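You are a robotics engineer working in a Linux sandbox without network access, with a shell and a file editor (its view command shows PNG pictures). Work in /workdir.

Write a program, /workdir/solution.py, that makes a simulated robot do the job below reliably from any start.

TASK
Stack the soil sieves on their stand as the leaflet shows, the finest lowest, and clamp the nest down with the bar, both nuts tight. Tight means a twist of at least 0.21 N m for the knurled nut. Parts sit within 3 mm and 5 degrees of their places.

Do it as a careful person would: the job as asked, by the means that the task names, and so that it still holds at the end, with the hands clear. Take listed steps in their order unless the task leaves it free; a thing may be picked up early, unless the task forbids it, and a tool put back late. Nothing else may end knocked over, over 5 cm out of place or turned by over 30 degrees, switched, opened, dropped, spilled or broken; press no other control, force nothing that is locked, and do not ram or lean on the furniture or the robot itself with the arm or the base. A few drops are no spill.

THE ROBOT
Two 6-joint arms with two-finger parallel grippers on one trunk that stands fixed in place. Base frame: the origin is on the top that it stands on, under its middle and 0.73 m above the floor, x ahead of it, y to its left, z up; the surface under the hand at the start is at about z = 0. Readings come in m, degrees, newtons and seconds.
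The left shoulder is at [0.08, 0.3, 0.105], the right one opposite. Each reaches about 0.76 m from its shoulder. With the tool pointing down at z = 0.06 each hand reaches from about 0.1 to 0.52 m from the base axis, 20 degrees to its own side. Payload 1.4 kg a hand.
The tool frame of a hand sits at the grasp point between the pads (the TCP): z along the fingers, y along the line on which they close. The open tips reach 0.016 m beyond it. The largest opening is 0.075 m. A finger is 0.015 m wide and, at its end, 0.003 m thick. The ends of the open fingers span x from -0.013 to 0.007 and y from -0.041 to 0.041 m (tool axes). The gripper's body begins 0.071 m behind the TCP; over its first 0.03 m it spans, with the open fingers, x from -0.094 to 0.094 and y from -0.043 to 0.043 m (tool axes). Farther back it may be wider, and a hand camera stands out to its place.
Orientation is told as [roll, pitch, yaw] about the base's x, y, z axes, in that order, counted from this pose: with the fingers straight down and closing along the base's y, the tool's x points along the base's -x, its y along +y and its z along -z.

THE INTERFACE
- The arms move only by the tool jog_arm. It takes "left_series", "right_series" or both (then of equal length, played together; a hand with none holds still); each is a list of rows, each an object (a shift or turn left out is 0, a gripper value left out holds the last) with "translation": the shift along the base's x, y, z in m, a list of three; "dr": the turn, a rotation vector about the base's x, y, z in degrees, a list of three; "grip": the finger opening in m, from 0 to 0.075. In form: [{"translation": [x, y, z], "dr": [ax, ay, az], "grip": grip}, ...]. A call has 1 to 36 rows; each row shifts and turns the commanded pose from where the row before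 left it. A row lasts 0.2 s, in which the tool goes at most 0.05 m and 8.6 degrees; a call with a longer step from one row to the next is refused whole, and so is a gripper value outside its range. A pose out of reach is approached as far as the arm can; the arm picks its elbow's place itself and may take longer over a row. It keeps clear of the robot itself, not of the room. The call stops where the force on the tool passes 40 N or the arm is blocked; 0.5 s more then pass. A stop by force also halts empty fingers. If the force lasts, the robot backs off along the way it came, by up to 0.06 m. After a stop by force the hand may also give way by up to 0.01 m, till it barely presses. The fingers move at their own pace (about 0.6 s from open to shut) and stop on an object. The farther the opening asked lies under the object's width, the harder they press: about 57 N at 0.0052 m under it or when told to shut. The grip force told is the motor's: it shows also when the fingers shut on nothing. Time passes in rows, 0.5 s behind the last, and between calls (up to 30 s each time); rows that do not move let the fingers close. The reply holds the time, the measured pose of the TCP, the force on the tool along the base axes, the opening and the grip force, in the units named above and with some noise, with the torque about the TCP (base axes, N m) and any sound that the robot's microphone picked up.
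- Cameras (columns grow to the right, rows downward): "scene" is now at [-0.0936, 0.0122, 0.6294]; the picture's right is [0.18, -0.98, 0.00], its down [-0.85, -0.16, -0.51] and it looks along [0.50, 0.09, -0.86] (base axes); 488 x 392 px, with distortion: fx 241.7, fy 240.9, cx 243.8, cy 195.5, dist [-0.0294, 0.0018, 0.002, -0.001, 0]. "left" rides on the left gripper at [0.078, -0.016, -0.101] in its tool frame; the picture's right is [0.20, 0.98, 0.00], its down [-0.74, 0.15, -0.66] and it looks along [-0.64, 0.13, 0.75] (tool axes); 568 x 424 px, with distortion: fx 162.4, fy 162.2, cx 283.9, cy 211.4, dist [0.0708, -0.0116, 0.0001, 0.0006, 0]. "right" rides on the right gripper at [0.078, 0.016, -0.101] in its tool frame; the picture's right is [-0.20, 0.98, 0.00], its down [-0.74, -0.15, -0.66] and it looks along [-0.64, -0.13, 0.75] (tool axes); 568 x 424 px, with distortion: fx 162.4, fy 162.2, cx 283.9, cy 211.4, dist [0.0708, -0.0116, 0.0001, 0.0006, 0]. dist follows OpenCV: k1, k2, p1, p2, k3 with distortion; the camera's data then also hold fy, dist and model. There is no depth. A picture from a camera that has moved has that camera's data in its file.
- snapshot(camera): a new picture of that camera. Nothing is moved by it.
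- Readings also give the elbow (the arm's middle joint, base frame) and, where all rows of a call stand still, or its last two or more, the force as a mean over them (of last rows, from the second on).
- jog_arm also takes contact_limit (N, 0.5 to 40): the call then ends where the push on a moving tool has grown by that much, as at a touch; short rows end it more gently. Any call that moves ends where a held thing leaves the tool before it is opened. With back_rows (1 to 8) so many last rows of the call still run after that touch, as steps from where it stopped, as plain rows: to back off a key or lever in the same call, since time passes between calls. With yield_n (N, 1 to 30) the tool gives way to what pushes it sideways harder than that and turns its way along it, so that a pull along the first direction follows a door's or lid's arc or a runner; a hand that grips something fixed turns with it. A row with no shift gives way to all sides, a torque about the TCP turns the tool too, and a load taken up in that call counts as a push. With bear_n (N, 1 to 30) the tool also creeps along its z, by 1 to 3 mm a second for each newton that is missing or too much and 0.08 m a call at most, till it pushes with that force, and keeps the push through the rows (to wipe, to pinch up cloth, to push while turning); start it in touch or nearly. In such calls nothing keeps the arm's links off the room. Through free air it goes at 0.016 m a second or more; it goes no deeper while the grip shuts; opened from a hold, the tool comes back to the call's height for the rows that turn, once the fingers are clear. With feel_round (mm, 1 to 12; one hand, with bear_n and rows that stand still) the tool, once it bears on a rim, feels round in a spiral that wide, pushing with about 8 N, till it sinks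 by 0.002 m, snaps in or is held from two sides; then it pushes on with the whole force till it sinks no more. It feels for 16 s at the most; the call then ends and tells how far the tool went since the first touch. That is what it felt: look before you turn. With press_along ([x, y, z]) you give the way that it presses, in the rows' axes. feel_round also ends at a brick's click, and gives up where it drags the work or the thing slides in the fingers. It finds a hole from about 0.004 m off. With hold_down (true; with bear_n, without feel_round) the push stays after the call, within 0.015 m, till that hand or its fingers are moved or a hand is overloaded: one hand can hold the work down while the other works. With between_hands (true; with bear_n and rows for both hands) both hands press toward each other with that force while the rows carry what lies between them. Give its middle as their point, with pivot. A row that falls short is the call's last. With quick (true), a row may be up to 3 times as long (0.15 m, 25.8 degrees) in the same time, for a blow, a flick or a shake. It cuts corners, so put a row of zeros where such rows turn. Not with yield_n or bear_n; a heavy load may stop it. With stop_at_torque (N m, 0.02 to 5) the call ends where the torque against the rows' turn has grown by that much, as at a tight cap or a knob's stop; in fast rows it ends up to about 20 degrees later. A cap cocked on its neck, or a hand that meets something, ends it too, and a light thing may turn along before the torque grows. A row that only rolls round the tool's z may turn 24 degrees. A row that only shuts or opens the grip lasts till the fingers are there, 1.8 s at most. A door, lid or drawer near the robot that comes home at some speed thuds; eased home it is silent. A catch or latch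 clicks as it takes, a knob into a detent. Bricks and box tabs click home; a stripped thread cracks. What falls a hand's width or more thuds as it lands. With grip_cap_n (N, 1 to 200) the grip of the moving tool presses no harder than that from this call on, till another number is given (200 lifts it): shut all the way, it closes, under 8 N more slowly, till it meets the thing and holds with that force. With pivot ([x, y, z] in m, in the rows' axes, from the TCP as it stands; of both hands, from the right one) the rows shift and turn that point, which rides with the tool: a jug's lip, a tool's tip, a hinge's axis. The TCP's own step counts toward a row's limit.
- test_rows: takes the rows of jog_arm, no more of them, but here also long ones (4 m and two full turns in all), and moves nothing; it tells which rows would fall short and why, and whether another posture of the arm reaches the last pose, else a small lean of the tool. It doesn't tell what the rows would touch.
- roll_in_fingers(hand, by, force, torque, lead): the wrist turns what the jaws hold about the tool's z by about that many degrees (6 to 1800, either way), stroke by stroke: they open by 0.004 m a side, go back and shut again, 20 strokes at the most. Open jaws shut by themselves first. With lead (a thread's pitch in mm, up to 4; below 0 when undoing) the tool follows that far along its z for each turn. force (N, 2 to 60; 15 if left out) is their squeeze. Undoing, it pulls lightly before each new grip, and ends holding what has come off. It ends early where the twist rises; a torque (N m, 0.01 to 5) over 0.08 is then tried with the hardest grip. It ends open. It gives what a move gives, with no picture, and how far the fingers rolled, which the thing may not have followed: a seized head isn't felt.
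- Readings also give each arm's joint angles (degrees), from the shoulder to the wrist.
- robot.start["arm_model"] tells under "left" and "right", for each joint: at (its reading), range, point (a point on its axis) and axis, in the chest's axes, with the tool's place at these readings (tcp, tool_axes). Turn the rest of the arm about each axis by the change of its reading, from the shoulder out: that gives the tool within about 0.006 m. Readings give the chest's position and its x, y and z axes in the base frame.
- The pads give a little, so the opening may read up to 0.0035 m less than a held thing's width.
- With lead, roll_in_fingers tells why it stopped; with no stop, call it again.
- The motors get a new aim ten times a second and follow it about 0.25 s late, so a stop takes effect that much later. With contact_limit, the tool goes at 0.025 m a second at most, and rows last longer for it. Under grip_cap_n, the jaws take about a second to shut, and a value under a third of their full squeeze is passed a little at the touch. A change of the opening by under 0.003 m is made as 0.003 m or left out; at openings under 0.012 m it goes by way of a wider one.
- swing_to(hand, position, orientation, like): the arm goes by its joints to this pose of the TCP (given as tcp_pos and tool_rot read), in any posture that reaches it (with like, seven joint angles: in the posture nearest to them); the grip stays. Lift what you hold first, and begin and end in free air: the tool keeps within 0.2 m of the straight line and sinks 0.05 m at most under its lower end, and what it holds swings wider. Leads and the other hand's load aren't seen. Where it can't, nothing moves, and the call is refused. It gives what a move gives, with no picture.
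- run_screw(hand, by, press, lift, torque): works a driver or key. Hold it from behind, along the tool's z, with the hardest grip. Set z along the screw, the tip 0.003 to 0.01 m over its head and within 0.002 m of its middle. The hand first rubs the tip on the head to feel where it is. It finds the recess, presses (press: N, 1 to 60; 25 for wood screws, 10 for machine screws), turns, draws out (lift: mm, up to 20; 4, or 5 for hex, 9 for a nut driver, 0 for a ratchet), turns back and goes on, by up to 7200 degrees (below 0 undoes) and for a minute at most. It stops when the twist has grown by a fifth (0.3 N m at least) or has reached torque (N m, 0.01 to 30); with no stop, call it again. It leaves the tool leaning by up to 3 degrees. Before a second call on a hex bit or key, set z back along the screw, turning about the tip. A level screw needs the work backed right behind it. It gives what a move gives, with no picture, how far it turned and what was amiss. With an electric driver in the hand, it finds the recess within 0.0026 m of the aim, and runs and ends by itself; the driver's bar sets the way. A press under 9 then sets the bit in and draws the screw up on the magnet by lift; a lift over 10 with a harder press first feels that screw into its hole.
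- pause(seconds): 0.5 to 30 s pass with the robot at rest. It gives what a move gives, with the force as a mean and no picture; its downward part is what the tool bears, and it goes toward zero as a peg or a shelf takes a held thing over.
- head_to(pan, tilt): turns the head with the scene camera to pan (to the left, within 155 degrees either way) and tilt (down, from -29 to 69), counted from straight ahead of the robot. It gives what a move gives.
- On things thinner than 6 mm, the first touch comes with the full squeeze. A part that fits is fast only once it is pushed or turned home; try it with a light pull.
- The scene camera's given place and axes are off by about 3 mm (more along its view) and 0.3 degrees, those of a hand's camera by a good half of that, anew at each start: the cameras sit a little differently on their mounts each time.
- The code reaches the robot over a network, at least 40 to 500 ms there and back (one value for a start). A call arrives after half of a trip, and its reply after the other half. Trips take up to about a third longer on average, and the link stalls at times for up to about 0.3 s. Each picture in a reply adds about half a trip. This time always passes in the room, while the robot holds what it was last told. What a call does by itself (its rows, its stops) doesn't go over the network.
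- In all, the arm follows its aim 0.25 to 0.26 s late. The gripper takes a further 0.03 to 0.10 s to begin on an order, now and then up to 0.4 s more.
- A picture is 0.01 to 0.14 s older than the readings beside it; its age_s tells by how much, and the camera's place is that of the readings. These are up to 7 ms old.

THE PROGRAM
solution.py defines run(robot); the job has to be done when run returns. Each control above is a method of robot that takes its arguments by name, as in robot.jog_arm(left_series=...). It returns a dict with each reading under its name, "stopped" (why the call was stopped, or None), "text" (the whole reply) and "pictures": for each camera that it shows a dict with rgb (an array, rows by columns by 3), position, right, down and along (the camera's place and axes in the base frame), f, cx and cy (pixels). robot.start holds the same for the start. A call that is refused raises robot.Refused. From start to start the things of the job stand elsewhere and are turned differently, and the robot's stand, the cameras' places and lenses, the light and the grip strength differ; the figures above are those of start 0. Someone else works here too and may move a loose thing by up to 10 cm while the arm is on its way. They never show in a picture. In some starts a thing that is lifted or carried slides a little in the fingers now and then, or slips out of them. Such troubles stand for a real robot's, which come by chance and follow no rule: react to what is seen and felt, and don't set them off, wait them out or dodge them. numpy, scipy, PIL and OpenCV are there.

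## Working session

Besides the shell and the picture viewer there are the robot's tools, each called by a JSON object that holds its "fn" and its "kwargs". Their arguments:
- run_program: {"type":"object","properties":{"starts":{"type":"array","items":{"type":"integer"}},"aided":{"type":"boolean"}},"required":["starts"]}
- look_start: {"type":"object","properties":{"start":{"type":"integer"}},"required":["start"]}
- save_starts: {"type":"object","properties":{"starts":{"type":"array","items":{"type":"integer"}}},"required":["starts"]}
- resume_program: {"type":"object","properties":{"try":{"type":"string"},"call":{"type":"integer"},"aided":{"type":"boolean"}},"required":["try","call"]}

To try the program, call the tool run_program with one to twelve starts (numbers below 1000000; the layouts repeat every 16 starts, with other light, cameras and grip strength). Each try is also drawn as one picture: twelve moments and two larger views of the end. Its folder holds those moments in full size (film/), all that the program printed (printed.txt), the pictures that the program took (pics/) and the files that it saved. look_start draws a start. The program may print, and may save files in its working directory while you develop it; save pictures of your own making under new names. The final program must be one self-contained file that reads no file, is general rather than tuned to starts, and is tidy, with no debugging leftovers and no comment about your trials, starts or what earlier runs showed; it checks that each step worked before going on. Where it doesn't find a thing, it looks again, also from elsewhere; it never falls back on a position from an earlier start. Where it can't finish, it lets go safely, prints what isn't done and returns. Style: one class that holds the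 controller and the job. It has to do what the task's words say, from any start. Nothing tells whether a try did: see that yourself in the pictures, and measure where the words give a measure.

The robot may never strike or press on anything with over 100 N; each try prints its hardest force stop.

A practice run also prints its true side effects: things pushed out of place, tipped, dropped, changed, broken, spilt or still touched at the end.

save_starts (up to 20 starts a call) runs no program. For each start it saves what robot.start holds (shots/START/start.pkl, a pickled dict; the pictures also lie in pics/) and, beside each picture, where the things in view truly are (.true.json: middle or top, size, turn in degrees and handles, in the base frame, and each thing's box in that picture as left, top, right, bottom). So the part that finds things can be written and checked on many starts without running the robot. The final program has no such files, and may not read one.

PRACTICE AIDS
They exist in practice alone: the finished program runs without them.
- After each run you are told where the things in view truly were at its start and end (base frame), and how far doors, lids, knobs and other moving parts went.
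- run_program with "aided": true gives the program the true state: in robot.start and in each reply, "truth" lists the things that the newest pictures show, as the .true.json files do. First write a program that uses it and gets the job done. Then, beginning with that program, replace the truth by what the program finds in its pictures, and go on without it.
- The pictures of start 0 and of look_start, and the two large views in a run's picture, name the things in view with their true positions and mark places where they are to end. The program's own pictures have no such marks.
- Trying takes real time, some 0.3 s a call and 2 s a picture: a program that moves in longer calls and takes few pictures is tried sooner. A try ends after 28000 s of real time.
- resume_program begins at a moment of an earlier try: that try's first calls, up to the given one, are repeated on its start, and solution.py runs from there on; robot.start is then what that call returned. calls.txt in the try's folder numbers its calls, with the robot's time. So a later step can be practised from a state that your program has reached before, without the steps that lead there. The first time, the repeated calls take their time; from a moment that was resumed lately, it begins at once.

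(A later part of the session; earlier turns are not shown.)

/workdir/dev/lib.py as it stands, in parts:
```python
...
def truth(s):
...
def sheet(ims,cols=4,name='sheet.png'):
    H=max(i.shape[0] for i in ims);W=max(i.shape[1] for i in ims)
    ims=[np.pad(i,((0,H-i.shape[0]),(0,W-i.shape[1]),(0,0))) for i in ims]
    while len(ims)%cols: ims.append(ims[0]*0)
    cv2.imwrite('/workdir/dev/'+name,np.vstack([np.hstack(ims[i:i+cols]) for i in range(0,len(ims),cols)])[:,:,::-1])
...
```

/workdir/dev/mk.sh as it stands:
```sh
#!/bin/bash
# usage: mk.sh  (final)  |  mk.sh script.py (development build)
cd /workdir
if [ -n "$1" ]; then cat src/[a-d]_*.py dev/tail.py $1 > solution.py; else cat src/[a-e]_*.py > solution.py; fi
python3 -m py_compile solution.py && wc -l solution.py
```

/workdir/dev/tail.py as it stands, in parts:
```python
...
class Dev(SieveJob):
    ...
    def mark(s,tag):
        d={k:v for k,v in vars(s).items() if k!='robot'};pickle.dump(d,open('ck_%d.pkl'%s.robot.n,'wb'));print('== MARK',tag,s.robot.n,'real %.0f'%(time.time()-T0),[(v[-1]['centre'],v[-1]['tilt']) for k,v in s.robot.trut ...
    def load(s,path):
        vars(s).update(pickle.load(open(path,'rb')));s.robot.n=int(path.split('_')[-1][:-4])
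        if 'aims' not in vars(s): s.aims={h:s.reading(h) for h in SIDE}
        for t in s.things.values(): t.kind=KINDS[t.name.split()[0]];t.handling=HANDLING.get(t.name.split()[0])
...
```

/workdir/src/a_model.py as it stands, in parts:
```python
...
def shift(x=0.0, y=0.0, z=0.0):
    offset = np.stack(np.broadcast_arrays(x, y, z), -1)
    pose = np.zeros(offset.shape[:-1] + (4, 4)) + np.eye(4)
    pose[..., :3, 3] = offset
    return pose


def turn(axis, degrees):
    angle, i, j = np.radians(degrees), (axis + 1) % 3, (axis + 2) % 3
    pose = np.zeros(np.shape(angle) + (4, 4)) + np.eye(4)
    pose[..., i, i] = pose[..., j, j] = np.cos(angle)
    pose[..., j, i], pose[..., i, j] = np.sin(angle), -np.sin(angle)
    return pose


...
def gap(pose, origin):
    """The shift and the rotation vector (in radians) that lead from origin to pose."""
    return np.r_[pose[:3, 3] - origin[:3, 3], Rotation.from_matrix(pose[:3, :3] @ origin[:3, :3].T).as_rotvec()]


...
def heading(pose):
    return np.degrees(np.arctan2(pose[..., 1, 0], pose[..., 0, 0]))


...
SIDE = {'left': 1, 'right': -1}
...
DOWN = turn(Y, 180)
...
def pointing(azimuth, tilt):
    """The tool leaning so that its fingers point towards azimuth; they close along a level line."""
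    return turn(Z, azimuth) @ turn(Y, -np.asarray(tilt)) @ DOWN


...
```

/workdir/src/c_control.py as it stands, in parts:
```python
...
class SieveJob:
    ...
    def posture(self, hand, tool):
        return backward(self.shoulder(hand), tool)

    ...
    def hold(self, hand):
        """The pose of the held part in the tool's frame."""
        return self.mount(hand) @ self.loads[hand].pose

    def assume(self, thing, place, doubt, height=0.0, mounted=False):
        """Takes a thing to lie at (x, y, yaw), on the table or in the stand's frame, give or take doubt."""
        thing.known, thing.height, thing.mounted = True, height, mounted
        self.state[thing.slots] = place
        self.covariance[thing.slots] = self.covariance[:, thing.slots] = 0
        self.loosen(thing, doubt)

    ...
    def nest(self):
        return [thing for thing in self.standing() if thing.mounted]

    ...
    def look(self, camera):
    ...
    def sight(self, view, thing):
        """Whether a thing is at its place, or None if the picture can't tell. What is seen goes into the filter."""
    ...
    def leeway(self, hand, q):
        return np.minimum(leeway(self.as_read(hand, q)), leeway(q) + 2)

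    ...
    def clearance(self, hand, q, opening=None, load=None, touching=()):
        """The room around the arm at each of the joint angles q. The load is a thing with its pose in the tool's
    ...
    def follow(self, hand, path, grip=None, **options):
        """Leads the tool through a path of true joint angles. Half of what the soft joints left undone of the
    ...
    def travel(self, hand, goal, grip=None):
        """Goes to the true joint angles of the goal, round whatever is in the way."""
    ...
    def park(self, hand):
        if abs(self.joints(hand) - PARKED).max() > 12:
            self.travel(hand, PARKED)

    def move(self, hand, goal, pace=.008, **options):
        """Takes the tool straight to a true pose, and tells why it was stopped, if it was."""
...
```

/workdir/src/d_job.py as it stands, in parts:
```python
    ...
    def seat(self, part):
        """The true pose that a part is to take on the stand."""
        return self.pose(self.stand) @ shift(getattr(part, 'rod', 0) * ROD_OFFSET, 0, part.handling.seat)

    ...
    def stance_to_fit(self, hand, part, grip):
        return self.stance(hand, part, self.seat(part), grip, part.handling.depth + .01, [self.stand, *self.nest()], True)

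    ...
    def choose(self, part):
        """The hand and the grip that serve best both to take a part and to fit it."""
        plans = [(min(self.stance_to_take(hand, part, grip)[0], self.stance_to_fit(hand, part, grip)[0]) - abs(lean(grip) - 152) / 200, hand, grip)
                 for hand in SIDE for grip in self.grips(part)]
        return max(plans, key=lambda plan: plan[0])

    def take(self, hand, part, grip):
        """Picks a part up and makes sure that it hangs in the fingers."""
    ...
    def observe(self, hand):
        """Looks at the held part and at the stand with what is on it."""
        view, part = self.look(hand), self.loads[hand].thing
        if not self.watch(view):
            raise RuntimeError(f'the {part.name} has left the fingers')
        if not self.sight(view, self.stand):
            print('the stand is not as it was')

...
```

```bash
cd /workdir; cat runs/022_start6/out.txt | cut -c1-190 | head -50
```

```text
  @188 l watch bar True sc 0.79 ev 191 su 0.2 d [-0.1 -0.1  0.3 -0.1 -0.  -0. ] [ 7.7 -0.1 15.6] lean 0.8
  @188 l sight stand True sc 0.72 ev 179 su 0.9 d [ 0.1  0.2  0.5 -0.1  0.3 -0.1] [ 0.3883 -0.0196 90.0453]
   miss [-0.85  2.36 28.51  0.57  0.61  0.02] [0.391, -0.015, 0.2] -90.0 1
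  #189 jog_ l 3 t319.1 [0.3927, -0.0108, 0.2085] F [-0.1, 0.9, -4.4] T [0.03, 0.03, -0.05] w 0.0377 53.9   
  @190 l watch bar True sc 0.80 ev 190 su 0.2 d [-0.1 -0.1  0.3 -0.1 -0.  -0. ] [ 7.7 -0.1 15.6] lean 0.7
  @190 l sight stand True sc 0.69 ev 182 su 1.3 d [-0.7 -0.1  0.6 -0.   0.2 -0. ] [ 0.3883 -0.0196 90.0513]
   miss [-0.7   1.48 29.37  0.49  0.43  0.14] [0.391, -0.016, 0.201] -90.0 1
  #191 jog_ l 3 t320.9 [0.3929, -0.0112, 0.2099] F [-2.2, 1.3, -5.1] T [0.01, 0.0, 0.0] w 0.0377 54.2   
  @192 l watch bar True sc 0.77 ev 190 su 0.2 d [-0.  -0.1  0.3 -0.1 -0.  -0. ] [ 7.7 -0.1 15.5] lean 0.1
  @192 l sight stand True sc 0.66 ev 177 su 0.9 d [-0.4 -0.1  0.6 -0.1  0.2 -0.1] [ 0.3883 -0.0196 90.0559]
   miss [-0.32  1.07 30.82  0.12  0.03  0.16] [0.391, -0.016, 0.203] -90.0 1
  #193 jog_ l 2 t322.5 [0.3935, -0.0123, 0.211] F [-2.6, 2.7, -5.6] T [0.01, -0.01, -0.03] w 0.0377 53.8   
  @194 l watch bar True sc 0.77 ev 190 su 0.2 d [-0.  -0.1  0.3 -0.1 -0.  -0. ] [ 7.7 -0.1 15.4] lean 0.2
  @194 l sight stand True sc 0.67 ev 169 su 1.2 d [-0.4 -0.5  0.7 -0.1  0.2 -0.1] [ 0.3883 -0.0196 90.0596]
   miss [ 0.4   0.01 32.   -0.06 -0.23  0.05] [0.392, -0.017, 0.204] -90.0 1
  #195 jog_ l 10 t325.8 [0.3914, -0.0118, 0.2002] F [5.4, -2.3, -0.9] T [0.04, 0.03, -0.06] w 0.0377 53.8   
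  @196 l watch bar True sc 0.77 ev 189 su 0.2 d [-0.  -0.2  0.3 -0.1  0.  -0. ] [ 7.7 -0.1 15.3] lean 0.5
  @196 l sight stand True sc 0.70 ev 194 su 0.5 d [ 0.3  0.6  0.2 -0.1  0.1  0.1] [ 0.3883 -0.0196 90.0643]
   miss [-1.87  0.71 20.94  0.33  0.41 -0.01] [0.39, -0.017, 0.193] -90.0 1
== MARK bar 196 real 14 [([0.39, -0.018, 0.096], 0), ([0.39, -0.017, 0.193], 1)]
  #197 jog_ l 12 t329.5 [0.3931, -0.0122, 0.1801] F [4.2, -2.2, 1.2] T [0.13, 0.11, 0.01] w 0.0377 54.0   {'contact_limit': 20}
  @198 l watch bar True sc 0.69 ev 164 su 0.4 d [-0.1 -0.1  0.1 -0.   0.  -0. ] [ 7.7 -0.1 15.3] lean 0.5
  @198 l sight stand True sc 0.65 ev 260 su 1.5 d [ 1.2  0.3 -0.2 -0.1  0.2  0.1] [ 0.3883 -0.0196 90.0699]
   miss [-0.4   0.3   0.93  0.31  0.45  0.05] [0.39, -0.017, 0.172] -90.0 1
  #199 jog_ l 1 t332.0 [0.3921, -0.0121, 0.1795] F [0.5, -1.2, -0.3] T [0.01, -0.01, -0.01] w 0.0598 0.0   
  #200 jog_ l 5 t333.6 [0.3964, -0.0158, 0.2163] F [-3.9, 2.2, -3.5] T [0.01, -0.04, 0.02] w 0.0598 0.1   
== MARK bar 200 real 34 [([0.39, -0.018, 0.096], 0), ([0.391, -0.017, 0.172], 0)]
left [ 0.3  0.4 -0.  -0.9 -1.4 -0.7] [0.  0.2 0.1 0.2 0.2 0. ] [-1.1  0.3  0.6] base [ -6.1   0.1  -0.5   0.9 -17.1   1.5] sd [0.5 0.3 0.5 0.2 0.1 0.2] [0.6 0.6 0.9]
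right [-0.7  0.3 -0.1  3.1  3.8 -1.6] [0.  0.3 0.2 0.4 0.5 0. ] [-1.6  0.7  0.9] base [ 11.6  -7.9  -1.8  -8.8 -12.5  -3.2] sd [0.5 0.3 0.5 0.2 0.1 0.2] [0.7 0.6 1. ]
leaflet True [ 0.5255 -0.0525  0.    ] -0.2 [0.0041 0.0042 1.2373]
stand True [ 0.3883 -0.0196  0.    ] 90.1 [0.0017 0.0016 0.2348]
packet True [ 0.6322 -0.5109  0.    ] 1.3 [0.0057 0.0057 5.0237]
lid True [ 0.3882 -0.0185  0.153 ] 90.1 [0.0004 0.0005 0.    ]
blue True [ 0.3893 -0.0187  0.041 ] 90.1 [0.0004 0.0004 0.    ]
green True [ 0.3887 -0.0191  0.069 ] 90.1 [0.0004 0.0004 0.    ]
yellow True [ 0.389  -0.0188  0.097 ] 90.1 [0.0004 0.0005 0.    ]
red True [ 0.3883 -0.019   0.125 ] 90.1 [0.0004 0.0005 0.    ]
pan True [ 0.3889 -0.0186  0.018 ] 90.1 [0.0004 0.0004 0.    ]
nut 1 True [ 0.4972 -0.352   0.    ] 0.0 [0.0021 0.002  0.    ]
nut 2 True [ 0.4323 -0.3624  0.    ] 0.0 [0.0027 0.0024 0.    ]
bar False [0.4678 0.3613 0.    ] 87.3 [0.0024 0.0019 0.2707]
```

```bash
cd /workdir; cat > dev/s1.py <<'E'
def script(j,p):
    j.load('/workdir/runs/022_start6/ck_200.pkl');h='left';t=j.things['bar']
    j.loads[h]=None;j.assume(t,(0,0,0),.0005,t.handling.seat,True)
    v=j.look(h);j.sight(v,j.stand);j.sight(v,t)
    t=j.things['nut 2'];t.rod=-1
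    for k in range(3):
        try:
            for h in SIDE: j.park(h)
            m,h,g=j.choose(t);j.take(h,t,g);break
        except RuntimeError as e: print('ERR',e)
    j.mark('nut')
    merit, tool = j.stance_to_fit(h, t, inv(j.hold(h)));print(merit)
    yaw = turn(Z, heading(inv(j.seat(t)) @ tool @ j.hold(h)))
    goal=lambda rise: shift(z=rise) @ j.seat(t) @ yaw @ inv(j.hold(h))
    miss=lambda: gap(j.tool(h) @ j.hold(h), j.seat(t) @ yaw)
    def say(): print('   miss', (miss() * ([1e3] * 3 + [57.3] * 3)).round(2),[(b['centre'],b['yaw'],b['tilt']) for b in p.truth['knurled nut'][-2:] if b['centre'][2]>.1])
    j.travel(h,j.posture(h,goal(.016)));j.observe(h);say()
    for r in (.011,.007,.004):
        j.move(h,goal(r),.002);j.observe(h);say()
    j.mark('nut')
E
dev/mk.sh dev/s1.py
```

```text
1133 solution.py
```

{"fn": "resume_program", "kwargs": {"try": "022_start6", "call": 200, "aided": true}}

```text
start 6: the program ran to its end; ended at 362 s after 20 calls; force stops 0; side effects: sn nut1 is still touched; picture: runs/023_start6/film.png
truly, at the start (base frame, m): sieve stand middle [0.39, -0.018, 0.096], turned 90.0 degrees; sieve pan middle [0.437, -0.53, 0.015], turned -44.0 degrees; blue sieve middle [0.219, 0.348, 0.018], turned -92.0 degrees; green sieve middle [0.228, -0.372, 0.018], turned 120.0 degrees; yellow sieve middle [0.391, 0.159, 0.018], turned -87.0 degrees; red sieve middle [0.273, -0.199, 0.018], turned -73.0 degrees; sieve lid middle [0.251, 0.214, 0.017], turned -168.0 degrees; clamp bar middle [0.47, 0.364, 0.008], turned 87.0 degrees; knurled nut middle [0.499, -0.35, 0.01], turned -76.0 degrees; knurled nut middle [0.434, -0.36, 0.01], turned 94.0 degrees; sieve leaflet middle [0.624, -0.056, 0.133],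 turned -90.0 degrees; soil bag packet middle [0.64, -0.5, 0.025], turned -86.0 degrees
truly, at the end (base frame, m): sieve stand middle [0.39, -0.018, 0.096], turned 90.0 degrees; sieve pan middle [0.39, -0.017, 0.033], turned 53.0 degrees; blue sieve middle [0.391, -0.017, 0.059], turned 155.0 degrees; green sieve middle [0.39, -0.017, 0.087], turned -129.0 degrees; yellow sieve middle [0.391, -0.017, 0.115], turned -86.0 degrees; red sieve middle [0.391, -0.016, 0.143], turned -63.0 degrees; sieve lid middle [0.392, -0.017, 0.169], turned 162.0 degrees; clamp bar middle [0.391, -0.017, 0.172], turned -90.0 degrees; knurled nut middle [0.499, -0.35, 0.01], turned -76.0 degrees; knurled nut middle [0.39, -0.095, 0.203], turned 131.0 degrees; sieve leaflet middle [0.624, -0.056, 0.133], turned -90.0 degrees
real 32 s, 220 calls
```

```bash
cd /workdir; cat runs/023_start6/out.txt | cut -c1-190 | head -50
```

```text
  @201 l sight stand True sc 0.50 ev 289 su 6.4 d [ 2.7 -0.5  0.4  0.   0.3  0.4] [ 0.3883 -0.0196 90.0848]
  @201 l sight bar True sc 0.62 ev 121 su 3.7 d [ 0.4 -0.2 -1.8  0.3 -0.1  0.2] [ 0.0009 -0.0001 -0.19  ]
  route left 3 0.1s room 0.025
  #202 jog_ l 18 t338.7 [0.2858, 0.3024, 0.4526] F [-0.5, -0.5, -2.5] T [0.05, 0.05, -0.02] w 0.0598 0.0   
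CHOOSE nut 2 1.50 right tilt 28 [-0.005   0.      0.0195] 0.3s
  route right 2 0.2s room 0.027
  #203 jog_ r 14 t342.7 [0.4293, -0.3602, 0.0673] F [-0.5, 0.2, 1.2] T [0.0, 0.03, -0.01] w 0.0517 0.0   
  #204 jog_ r 2 t343.7 [0.4275, -0.3631, 0.0654] F [1.6, 0.3, 0.9] T [0.02, 0.07, -0.01] w 0.0517 0.1   
  @205 r sight nut 2 True sc 0.93 ev 53 su 0.2 d [-0.4  0.2 -0.8 -0.1 -0.   0. ] [ 0.432  -0.3626  0.    ]
  @205 r sight nut 1 True sc 0.89 ev 30 su 0.2 d [-0.6  0.1 -0.2 -0.  -0.   0. ] [ 0.4971 -0.3522  0.    ]
  #206 jog_ r 3 t345.2 [0.4266, -0.3632, 0.0531] F [1.2, 1.4, 2.1] T [0.02, 0.05, -0.02] w 0.0517 0.1   
  @207 r sight nut 2 True sc 0.86 ev 54 su 0.2 d [-0.2  0.1 -0.5 -0.  -0.  -0. ] [ 0.4321 -0.3626  0.    ]
  #208 jog_ r 11 t348.3 [0.4282, -0.3637, 0.0257] F [0.8, -0.1, 2.1] T [-0.02, 0.03, 0.01] w 0.0517 0.1   {'contact_limit': 20}
  @209 r sight nut 2 True sc 0.76 ev 60 su 1.2 d [ 0.8 -0.2 -0.8 -0.  -0.  -0. ] [ 0.432  -0.3623  0.    ]
  #210 jog_ r 1 t349.6 [0.4277, -0.3633, 0.0249] F [3.1, -1.1, 2.9] T [0.0, 0.08, 0.0] w 0.0306 54.0   
  #211 jog_ r 5 t351.2 [0.4288, -0.3646, 0.0534] F [0.8, -0.1, -2.4] T [-0.03, -0.07, -0.02] w 0.0306 54.5   
  @212 r watch nut 2 True sc 0.95 ev 29 su 4.6 d [-1.5  1.8  0.  -0.3 -0.1  0.2] [ 4.2 -0.4 18.6] lean 0.5
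== MARK nut 212 real 15 [([0.39, -0.018, 0.096], 0), ([0.434, -0.363, 0.038], 0)]
1.4958334194348553
  route right 4 0.3s room 0.016
  #213 jog_ r 16 t355.6 [0.3859, -0.0923, 0.2355] F [-1.0, -2.0, -1.8] T [-0.07, 0.01, -0.03] w 0.0306 54.3   
  @214 r watch nut 2 True sc 0.91 ev 29 su 0.0 d [-0.   0.  -0.2  0.1 -0.  -0. ] [ 4.2 -0.4 18.6] lean 0.2
  @214 r sight stand True sc 0.60 ev 558 su 2.0 d [-0.1 -0.7  0.4  0.4 -0.1  0.3] [ 0.3883 -0.0196 90.1003]
   miss [-2.   -0.6  17.04 -0.2  -0.12 -0.12] [([0.388, -0.096, 0.217], 131.0, 0)]
  #215 jog_ r 5 t357.8 [0.3883, -0.0922, 0.2302] F [0.4, 0.7, 1.5] T [-0.06, -0.01, -0.01] w 0.0306 54.2   
  @216 r watch nut 2 True sc 0.86 ev 29 su 0.1 d [-0.   0.1 -0.2 -0.1  0.   0. ] [ 4.3 -0.4 18.6] lean 0.3
  @216 r sight stand True sc 0.60 ev 567 su 1.8 d [-0.2 -0.3  0.2  0.4 -0.1  0.4] [ 0.3883 -0.0196 90.0956]
   miss [ 0.3  -0.49 11.87 -0.32 -0.12 -0.11] [([0.39, -0.095, 0.212], 131.0, 0)]
  #217 jog_ r 4 t359.7 [0.3886, -0.092, 0.2239] F [2.3, 2.3, 1.6] T [-0.01, 0.04, -0.02] w 0.0306 54.1   
  @218 r watch nut 2 True sc 0.94 ev 29 su 0.1 d [-0.   0.1 -0.3 -0.1  0.   0. ] [ 4.3 -0.4 18.7] lean 0.4
  @218 r sight stand True sc 0.60 ev 569 su 1.3 d [-0.2 -0.1  0.4  0.3 -0.   0.3] [ 0.3884 -0.0196 90.0939]
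   miss [ 0.29 -0.29  5.7  -0.25  0.26  0.05] [([0.39, -0.095, 0.205], 131.0, 1)]
  #219 jog_ r 2 t361.3 [0.388, -0.0921, 0.2216] F [2.8, 1.8, 1.8] T [-0.02, 0.07, -0.03] w 0.0306 54.1   
  @220 r watch nut 2 True sc 0.94 ev 30 su 0.1 d [-0.1  0.  -0.4  0.1 -0.  -0. ] [ 4.4 -0.4 18.7] lean 0.4
  @220 r sight stand True sc 0.61 ev 569 su 1.4 d [ 0.1  0.5 -0.2  0.3 -0.1  0.3] [ 0.3884 -0.0196 90.0923]
   miss [-0.38 -0.46  3.32 -0.28  0.25  0.08] [([0.39, -0.095, 0.203], 131.0, 1)]
== MARK nut 220 real 32 [([0.39, -0.018, 0.096], 0), ([0.39, -0.095, 0.203], 1)]
left [ 0.3  0.4  0.  -0.8 -1.4 -0.7] [0.  0.2 0.1 0.2 0.2 0. ] [-1.1  0.3  0.7] base [ -6.    0.1  -0.5   0.9 -17.4   1.4] sd [0.5 0.3 0.5 0.2 0.1 0.2] [0.6 0.6 0.9]
right [-0.6  0.3 -0.2  3.2  3.8 -1.6] [0.  0.3 0.2 0.5 0.6 0. ] [-1.4  0.7  1. ] base [ 11.7  -7.8  -2.1  -9.1 -12.9  -3.2] sd [0.5 0.3 0.5 0.2 0.1 0.2] [0.7 0.6 1. ]
leaflet True [ 0.5256 -0.0524  0.    ] -0.2 [0.0041 0.0042 1.2371]
stand True [ 0.3884 -0.0196  0.    ] 90.1 [0.0017 0.0016 0.2322]
packet True [ 0.6322 -0.5109  0.    ] 1.3 [0.0057 0.0057 5.0237]
lid True [ 0.3882 -0.0186  0.153 ] 90.1 [0.0004 0.0005 0.    ]
blue True [ 0.3894 -0.0187  0.041 ] 90.1 [0.0004 0.0004 0.    ]
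green True [ 0.3887 -0.0191  0.069 ] 90.1 [0.0004 0.0004 0.    ]
yellow True [ 0.3891 -0.0188  0.097 ] 90.1 [0.0004 0.0005 0.    ]
red True [ 0.3882 -0.019   0.125 ] 90.1 [0.0004 0.0005 0.    ]
pan True [ 0.3889 -0.0186  0.018 ] 90.1 [0.0004 0.0004 0.    ]
nut 1 True [ 0.497  -0.3521  0.    ] 0.0 [0.0021 0.0019 0.    ]
nut 2 False [ 0.432  -0.3623  0.    ] 0.0 [0.002  0.0018 0.    ]
```

```bash
cd /workdir; OMP_NUM_THREADS=1 python3 dev/show.py 23 214 220 -b -s500 -g; cp dev/sheet.png dev/a.png; OMP_NUM_THREADS=1 python3 dev/show.py 23 220 201 -f -s1000 -c2; python3 -c "
import cv2,numpy as np
a=cv2.imread('/workdir/dev/a.png');b=cv2.imread('/workdir/dev/sheet.png')[130:880];a=np.hstack([a[:500],a[500:]]);cv2.imwrite('/workdir/dev/sheet.png',np.vstack([a,b]))"
```

```text
(no output)
```

View /workdir/dev/sheet.png

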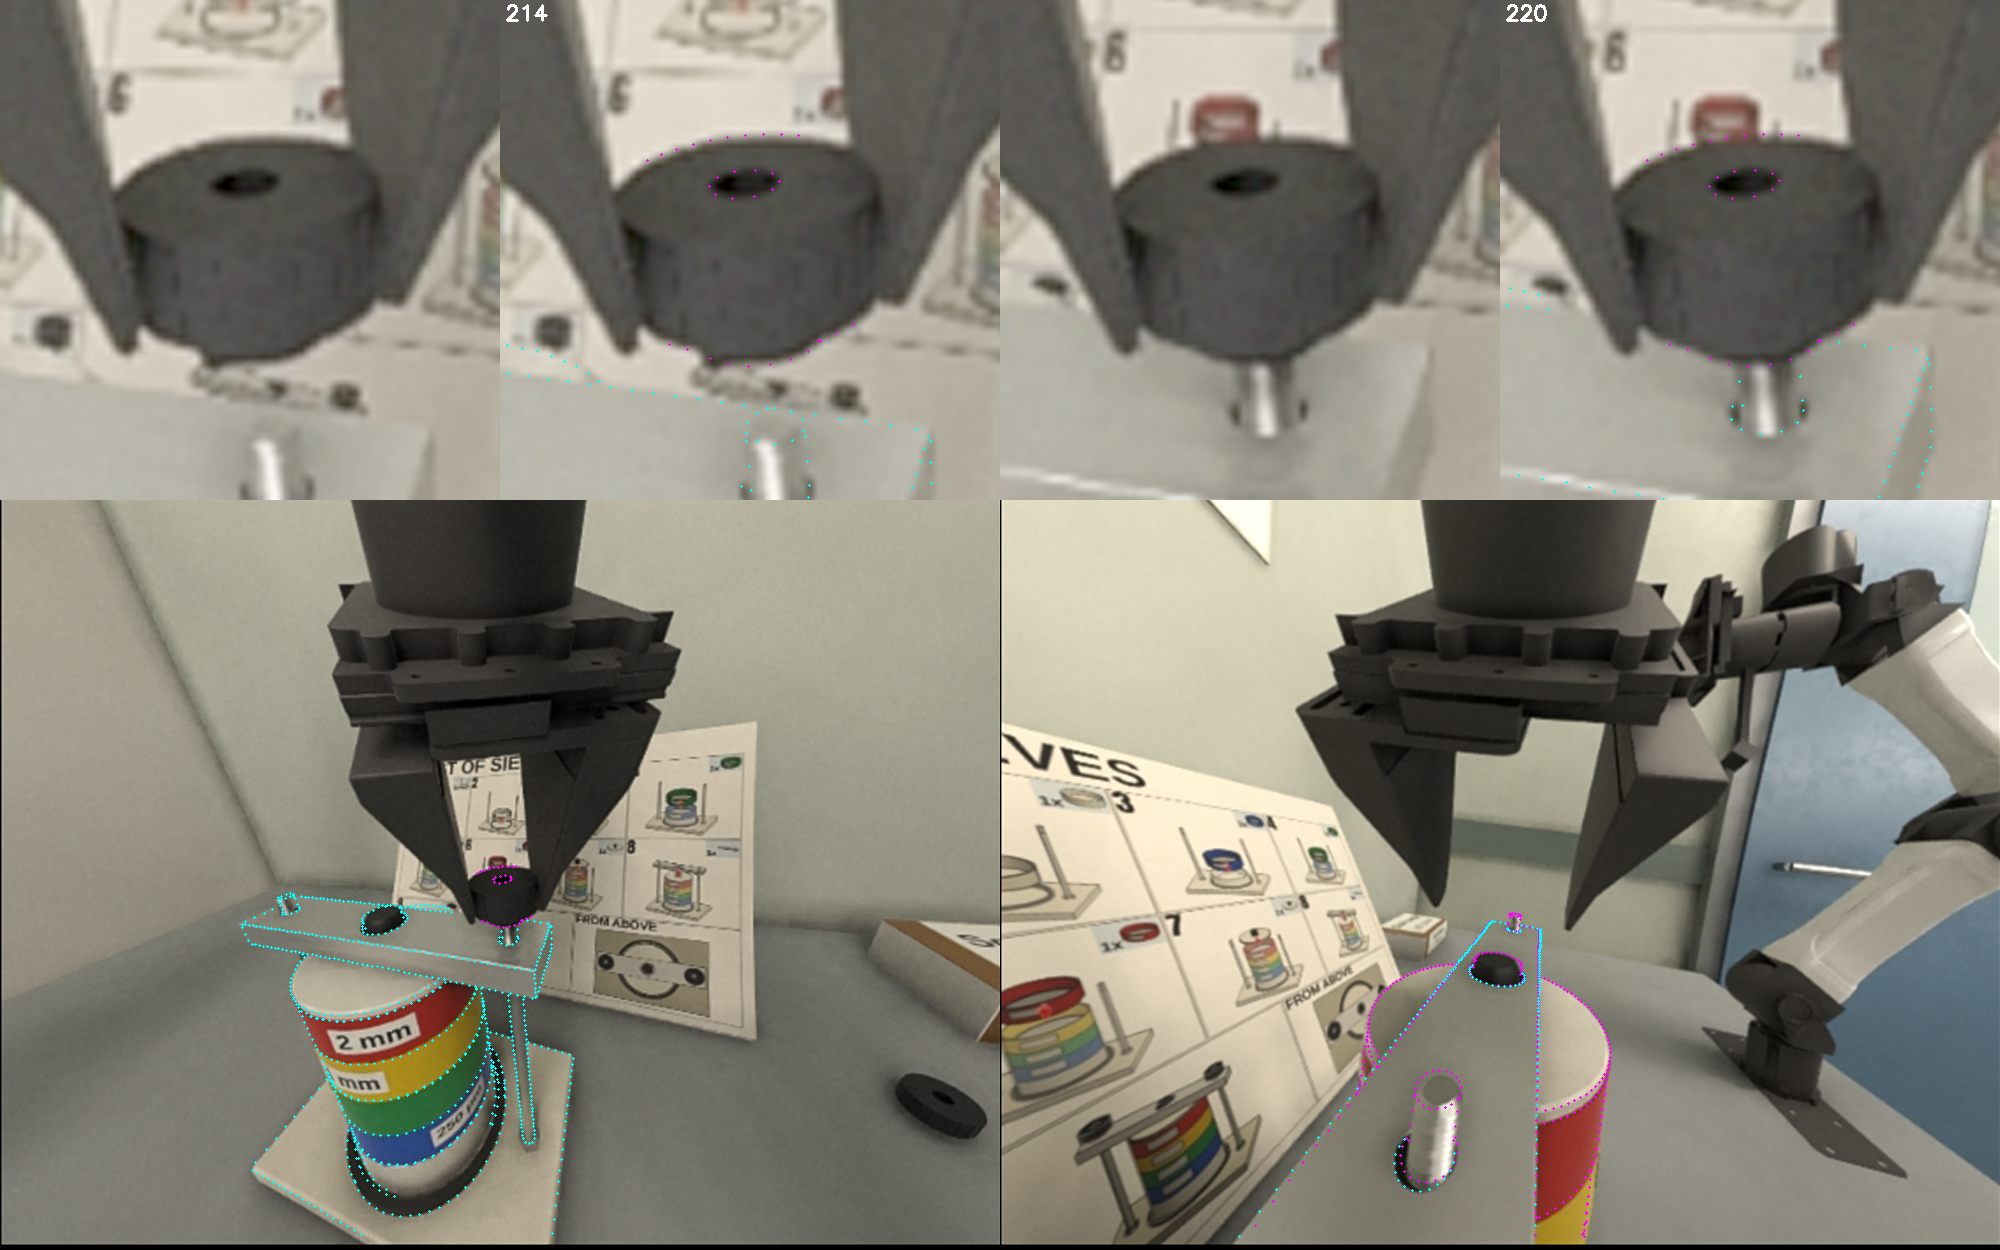

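```bash
cd /workdir; cat > dev/s1.py <<'E'
def script(j,p):
    j.load('/workdir/runs/023_start6/ck_220.pkl');h='right';t=j.things['nut 2']
    grip=inv(j.hold(h));grip=turn(Z,-heading(grip@DOWN))@grip
    tool=lambda a,rise: shift(*j.seat(t)[:3,3])@shift(z=rise)@turn(Z,a)@grip
    A=np.arange(-180,180,5);q=j.posture(h,tool(A,0));ok=j.leeway(h,q)>2
    room=np.full(len(A),-1.);room[ok]=j.clearance(h,q[ok],.05,(),[j.stand,*j.nest()])
    print(A[ok],room[ok]);A=A[room>.008];hi,lo=A.max(),A.min();now=heading(j.tool(h)@DOWN);print(hi,lo,now)
    def say(): print('   miss', ((j.tool(h)@j.hold(h))[:3,3]-j.seat(t)[:3,3]).round(4)*1e3 if j.loads[h] else '',[(b['centre'],b['yaw'],b['tilt']) for b in p.truth['knurled nut'][-2:] if b['centre'][2]>.1],p.truth['sieve stand'][-1]['centre'],p.truth['sieve stand'][-1]['yaw'])
    def sweep(a,b,r0,r1,**k):
        n=int(abs(a-b)/7)+1;return j.follow(h,j.posture(h,tool(np.linspace(a,b,n+1)[1:],np.linspace(r0,r1,n+1)[1:])),**k)
    j.move(h,tool(now,.012));sweep(now,hi,.012,.016);j.observe(h);say()
    for r in (.011,.007,.004,0,-.003):
        j.move(h,tool(hi,r),.002);j.observe(h);say()
    j.mark('nut')
    mid=(hi+lo)/2
    sweep(hi,mid,-.003,-.003);j.observe(h);say()
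    sweep(mid,lo,-.003,-.003);j.observe(h);say()
    j.mark('nut')
    j.move(h,shift(z=.004)@j.tool(h),.001);j.observe(h);say()
    j.move(h,shift(z=.003)@j.tool(h),.001);j.observe(h);say()
E
dev/mk.sh dev/s1.py
```

```text
1133 solution.py
```

{"fn": "resume_program", "kwargs": {"try": "023_start6", "call": 220, "aided": true}}

```text
start 6: the program ran to its end; ended at 387 s after 21 calls; force stops 0; side effects: sn nut1 is still touched; picture: runs/024_start6/film.png
truly, at the start (base frame, m): sieve stand middle [0.39, -0.018, 0.096], turned 90.0 degrees; sieve pan middle [0.437, -0.53, 0.015], turned -44.0 degrees; blue sieve middle [0.219, 0.348, 0.018], turned -92.0 degrees; green sieve middle [0.228, -0.372, 0.018], turned 120.0 degrees; yellow sieve middle [0.391, 0.159, 0.018], turned -87.0 degrees; red sieve middle [0.273, -0.199, 0.018], turned -73.0 degrees; sieve lid middle [0.251, 0.214, 0.017], turned -168.0 degrees; clamp bar middle [0.47, 0.364, 0.008], turned 87.0 degrees; knurled nut middle [0.499, -0.35, 0.01], turned -76.0 degrees; knurled nut middle [0.434, -0.36, 0.01], turned 94.0 degrees; sieve leaflet middle [0.624, -0.056, 0.133], turned -90.0 degrees; soil bag packet middle [0.64, -0.5, 0.025], turned -86.0 degrees
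truly, at the end (base frame, m): sieve stand middle [0.39, -0.018, 0.096], turned 90.0 degrees; sieve pan middle [0.39, -0.017, 0.033], turned 53.0 degrees; blue sieve middle [0.391, -0.017, 0.059], turned 155.0 degrees; green sieve middle [0.39, -0.017, 0.087], turned -129.0 degrees; yellow sieve middle [0.391, -0.017, 0.115], turned -86.0 degrees; red sieve middle [0.391, -0.016, 0.143], turned -63.0 degrees; sieve lid middle [0.392, -0.017, 0.17], turned 162.0 degrees; clamp bar middle [0.391, -0.017, 0.172], turned -90.0 degrees; knurled nut middle [0.499, -0.35, 0.01], turned -76.0 degrees; knurled nut middle [0.39, -0.096, 0.197], turned 76.0 degrees; sieve leaflet middle [0.624, -0.056, 0.133], turned -90.0 degrees
real 70 s, 241 calls
```

```bash
cd /workdir; cat runs/024_start6/out.txt | cut -c1-220 | head -60
```

```text
[-25 -20 -15 -10  -5   0   5  10  15  20  25  30  35  40  45  50  55  60  65  70  75  80  85  90] [0.0196 0.0196 0.0196 0.0196 0.0196 0.0196 0.0196 0.0196 0.0196 0.0196 0.0196 0.0196 0.0196 0.0196 0.0196 0.0196 0.0196 0.
90 -25 30.236611096368573
  #221 jog_ r 3 t362.7 [0.3895, -0.0907, 0.232] F [-3.5, -2.6, -3.7] T [0.03, -0.02, -0.01] w 0.0306 53.9   
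  #222 jog_ r 10 t365.3 [0.399, -0.0921, 0.2319] F [-4.3, -1.0, -4.0] T [0.1, -0.2, -0.04] w 0.0306 54.0   
  @223 r watch nut 2 True sc 0.95 ev 29 su 0.1 d [-0.   0.  -0.3  0.2 -0.  -0. ] [ 4.4 -0.4 18.7] lean 1.4
  @223 r sight stand True sc 0.67 ev 493 su 2.8 d [-0.2 -1.1  0.5  0.1 -0.3  0.5] [ 0.3883 -0.0196 90.0856]
   miss [ 6.4  2.9 17.9] [([0.395, -0.092, 0.218], -169.0, 1)] [0.39, -0.018, 0.096] 90.0
  #224 jog_ r 6 t367.8 [0.3926, -0.0933, 0.2255] F [-3.1, -1.9, -3.6] T [0.09, -0.09, -0.01] w 0.0306 54.3   
  @225 r watch nut 2 True sc 0.95 ev 29 su 0.1 d [-0.   0.  -0.3  0.1 -0.  -0. ] [ 4.4 -0.4 18.7] lean 0.4
  @225 r sight stand True sc 0.67 ev 492 su 3.8 d [ 1.   0.1  1.8  0.  -0.   0.3] [ 0.3883 -0.0196 90.0796]
   miss [-0.3  0.9 11.8] [([0.389, -0.095, 0.212], -169.0, 1)] [0.39, -0.018, 0.096] 90.0
  #226 jog_ r 4 t369.8 [0.3891, -0.0951, 0.2185] F [4.7, 2.6, 2.7] T [0.01, 0.01, 0.0] w 0.0306 54.5   
  @227 r watch nut 2 True sc 0.95 ev 29 su 0.1 d [-0.   0.  -0.3  0.2 -0.  -0. ] [ 4.5 -0.3 18.8] lean 1.5
  @227 r sight stand True sc 0.68 ev 508 su 2.0 d [ 0.   0.7  1.1  0.1 -0.2  0. ] [ 0.3883 -0.0196 90.0734]
   miss [-4.2 -1.4  4.9] [([0.386, -0.097, 0.205], -169.0, 2)] [0.39, -0.018, 0.096] 90.0
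  #228 jog_ r 3 t371.6 [0.3906, -0.0948, 0.2168] F [5.6, 1.7, 4.0] T [0.0, 0.02, 0.06] w 0.0306 54.6   
  @229 r watch nut 2 True sc 0.92 ev 26 su 0.3 d [-0.1  0.1 -0.5 -0.1  0.   0. ] [ 4.5 -0.2 18.8] lean 0.6
  @229 r sight stand True sc 0.67 ev 503 su 0.5 d [-0.1  0.3  0.6  0.1 -0.1  0.1] [ 0.3883 -0.0196 90.0709]
   miss [-2.5 -1.2  2.8] [([0.387, -0.096, 0.202], -169.0, 1)] [0.39, -0.018, 0.096] 90.0
  #230 jog_ r 3 t373.5 [0.3916, -0.0935, 0.2143] F [5.5, 1.7, 3.4] T [-0.03, 0.05, 0.04] w 0.0306 53.9   
  @231 r watch nut 2 True sc 0.94 ev 23 su 0.2 d [-0.1  0.1 -0.4 -0.   0.   0. ] [ 4.6 -0.2 18.8] lean 0.4
  @231 r sight stand True sc 0.66 ev 495 su 1.3 d [ 0.6 -0.4  0.9  0.1 -0.   0.1] [ 0.3883 -0.0196 90.0697]
   miss [-1.2 -0.   0.3] [([0.388, -0.096, 0.2], -169.0, 1)] [0.39, -0.018, 0.096] 90.0
  #232 jog_ r 3 t375.3 [0.3928, -0.0938, 0.2111] F [4.5, 1.8, 3.9] T [-0.15, 0.52, 0.02] w 0.0304 53.9   
  @233 r watch nut 2 True sc 0.92 ev 23 su 0.2 d [-0.   0.1 -0.3 -0.2  0.   0. ] [ 4.6 -0.2 18.8] lean 0.2
  @233 r sight stand True sc 0.66 ev 486 su 0.5 d [ 0.1 -0.4  0.5  0.1 -0.1  0.1] [ 0.3883 -0.0196 90.0685]
   miss [ 0.1 -0.4 -2.9] [([0.39, -0.096, 0.197], -169.0, 0)] [0.39, -0.018, 0.096] 90.0
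== MARK nut 233 real 27 [([0.39, -0.018, 0.096], 0), ([0.39, -0.096, 0.197], 0)]
  #234 jog_ r 10 t378.5 [0.3872, -0.0911, 0.2151] F [3.6, 1.2, 2.8] T [0.05, 0.26, 0.02] w 0.0304 53.5   
  @235 r watch nut 2 True sc 0.94 ev 29 su 0.1 d [-0.1 -0.  -0.4  0.  -0.  -0. ] [ 4.6 -0.2 18.8] lean 0.1
  @235 r sight stand True sc 0.59 ev 573 su 1.8 d [ 1.2 -0.6 -0.4  0.4  0.   0.3] [ 0.3883 -0.0195 90.0722]
   miss [-0.8 -0.1 -3.2] [([0.39, -0.096, 0.197], 134.0, 0)] [0.39, -0.018, 0.096] 90.0
  #236 jog_ r 10 t381.8 [0.3857, -0.0843, 0.2144] F [-2.3, -4.8, -4.8] T [0.38, -0.01, 0.02] w 0.0304 53.7   
  @237 r watch nut 2 True sc 0.93 ev 29 su 0.5 d [-0.   0.  -0.4 -0.5  0.1  0.1] [ 4.5 -0.2 18.9] lean 0.8
  @237 r sight stand True sc 0.52 ev 389 su 3.7 d [ 0.6 -1.2 -0.3  0.2 -0.7  0. ] [ 0.3883 -0.0194 90.0716]
   miss [-1.5  1.2 -3.5] [([0.39, -0.096, 0.197], 77.0, 0)] [0.39, -0.018, 0.096] 90.0
== MARK nut 237 real 51 [([0.39, -0.018, 0.096], 0), ([0.39, -0.096, 0.197], 0)]
  #238 jog_ r 6 t384.2 [0.3857, -0.0846, 0.2153] F [-4.3, -6.5, -14.1] T [0.75, -0.53, 0.03] w 0.0304 54.1   
  @239 r watch nut 2 True sc 0.93 ev 29 su 0.7 d [-0.1  0.1 -0.6 -0.5  0.1  0.1] [ 4.3 -0.3 19. ] lean 1.0
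  @239 r sight stand True sc 0.53 ev 385 su 3.6 d [ 0.6  1.2 -1.5 -0.1  0.3  0.1] [ 0.3883 -0.0194 90.071 ]
   miss [-1.6  0.5 -3. ] [([0.39, -0.096, 0.197], 76.0, 0)] [0.39, -0.018, 0.096] 90.0
  #240 jog_ r 5 t386.4 [0.3857, -0.0844, 0.2155] F [-4.2, -7.4, -14.2] T [0.87, -0.47, 0.04] w 0.0304 54.1   
  @241 r watch nut 2 True sc 0.92 ev 29 su 0.8 d [-0.1  0.  -0.4 -0.7  0.1  0.1] [ 4.2 -0.2 18.9] lean 1.3
  @241 r sight stand True sc 0.54 ev 385 su 2.6 d [-0.1  0.4  0.2  0.  -0.6 -0.1] [ 0.3883 -0.0194 90.0702]
   miss [-1.8  0.9 -2.6] [([0.39, -0.096, 0.197], 76.0, 0)] [0.39, -0.018, 0.096] 90.0
left [ 0.3  0.4  0.  -0.8 -1.4 -0.7] [0.  0.2 0.1 0.2 0.2 0. ] [-1.   0.4  0.7] base [ -6.1   0.3  -0.5   1.  -17.3   1.4] sd [0.5 0.3 0.5 0.2 0.1 0.2] [0.6 0.6 0.9]
right [-0.6  0.4 -0.5  3.3  3.8 -1.5] [0.  0.3 0.3 0.5 0.6 0. ] [-1.7  0.8  1.3] base [ 11.3  -8.2  -2.6  -8.8 -13.2  -3.2] sd [0.5 0.3 0.5 0.2 0.1 0.2] [0.6 0.5 1. ]
leaflet True [ 0.5255 -0.0524  0.    ] -0.2 [0.0041 0.0042 1.2369]
stand True [ 0.3883 -0.0194  0.    ] 90.1 [0.0016 0.0016 0.2305]
packet True [ 0.6322 -0.5109  0.    ] 1.3 [0.0057 0.0057 5.0237]
lid True [ 0.388  -0.0184  0.153 ] 90.1 [0.0004 0.0005 0.    ]
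blue True [ 0.3893 -0.0185  0.041 ] 90.1 [0.0004 0.0004 0.    ]
green True [ 0.3886 -0.0189  0.069 ] 90.1 [0.0004 0.0004 0.    ]
yellow True [ 0.389  -0.0186  0.097 ] 90.1 [0.0004 0.0005 0.    ]
red True [ 0.3881 -0.0189  0.125 ] 90.1 [0.0004 0.0005 0.    ]
pan True [ 0.3889 -0.0184  0.018 ] 90.1 [0.0004 0.0004 0.    ]
nut 1 True [ 0.4973 -0.3525  0.    ] 0.0 [0.002  0.0019 0.    ]
nut 2 False [ 0.4323 -0.3627  0.    ] 0.0 [0.002  0.0018 0.    ]
bar True [ 0.3884 -0.0185  0.164 ] 89.9 [0.0004 0.0003 0.1676]
```

```bash
cd /workdir; cat > dev/s1.py <<'E'
def script(j,p):
    j.load('/workdir/runs/024_start6/ck_237.pkl');h='right';t=j.things['nut 2']
    grip=shift(-.003,0,.0195)@pointing(0,28)
    tool=lambda a,rise: shift(*j.seat(t)[:3,3])@shift(z=rise)@turn(Z,a)@grip
    hi,lo=90,-25
    def say(): print('   ', [(b['centre'],b['yaw'],b['tilt']) for b in p.truth['knurled nut'][-2:] if b['centre'][2]>.1],p.truth['sieve stand'][-1]['centre'],p.truth['sieve stand'][-1]['yaw'],'az %.1f'%heading(j.tool(h)@DOWN))
    def sweep(a,b,r0,r1,**k):
        n=int(abs(a-b)/8)+1;return j.follow(h,j.posture(h,tool(np.linspace(a,b,n+1)[1:],np.linspace(r0,r1,n+1)[1:])),**k)
    r=-.004;j.loads[h]=None
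    for k in range(26):
        j.grip(h,.048);sweep(heading(j.tool(h)@DOWN),hi,r,r);j.grip(h,0)
        why=sweep(hi,lo,r,r-.0004,stop_at_torque=.3);j.look(h);say()
        r=[b['centre'][2] for b in p.truth['knurled nut'][-2:] if b['centre'][2]>.1][-1]-.201
        j.mark('nut')
        if why: print(j.now['text']);break
E
dev/mk.sh dev/s1.py
```

```text
1128 solution.py
```

{"fn": "resume_program", "kwargs": {"try": "024_start6", "call": 237, "aided": true}}

```text
start 6: the program ran to its end; ended at 637 s after 125 calls; force stops 0; side effects: sn bar is still touched; sn nut1 is still touched; picture: runs/025_start6/film.png
truly, at the start (base frame, m): sieve stand middle [0.39, -0.018, 0.096], turned 90.0 degrees; sieve pan middle [0.437, -0.53, 0.015], turned -44.0 degrees; blue sieve middle [0.219, 0.348, 0.018], turned -92.0 degrees; green sieve middle [0.228, -0.372, 0.018], turned 120.0 degrees; yellow sieve middle [0.391, 0.159, 0.018], turned -87.0 degrees; red sieve middle [0.273, -0.199, 0.018], turned -73.0 degrees; sieve lid middle [0.251, 0.214, 0.017], turned -168.0 degrees; clamp bar middle [0.47, 0.364, 0.008], turned 87.0 degrees; knurled nut middle [0.499, -0.35, 0.01], turned -76.0 degrees; knurled nut middle [0.434, -0.36, 0.01], turned 94.0 degrees; sieve leaflet middle [0.624, -0.056, 0.133], turned -90.0 degrees; soil bag packet middle [0.64, -0.5, 0.025], turned -86.0 degrees
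truly, at the end (base frame, m): sieve stand middle [0.39, -0.018, 0.096], turned 90.0 degrees; sieve pan middle [0.39, -0.017, 0.033], turned 53.0 degrees; blue sieve middle [0.391, -0.016, 0.059], turned 156.0 degrees; green sieve middle [0.391, -0.017, 0.087], turned -129.0 degrees; yellow sieve middle [0.391, -0.016, 0.115], turned -85.0 degrees; red sieve middle [0.392, -0.016, 0.143], turned -62.0 degrees; sieve lid middle [0.392, -0.017, 0.17], turned 162.0 degrees; clamp bar middle [0.39, -0.018, 0.177], turned -90.0 degrees; knurled nut middle [0.499, -0.35, 0.01], turned -76.0 degrees; knurled nut middle [0.39, -0.096, 0.187], turned 177.0 degrees; sieve leaflet middle [0.624, -0.056, 0.133], turned -90.0 degrees
real 567 s, 362 calls
```

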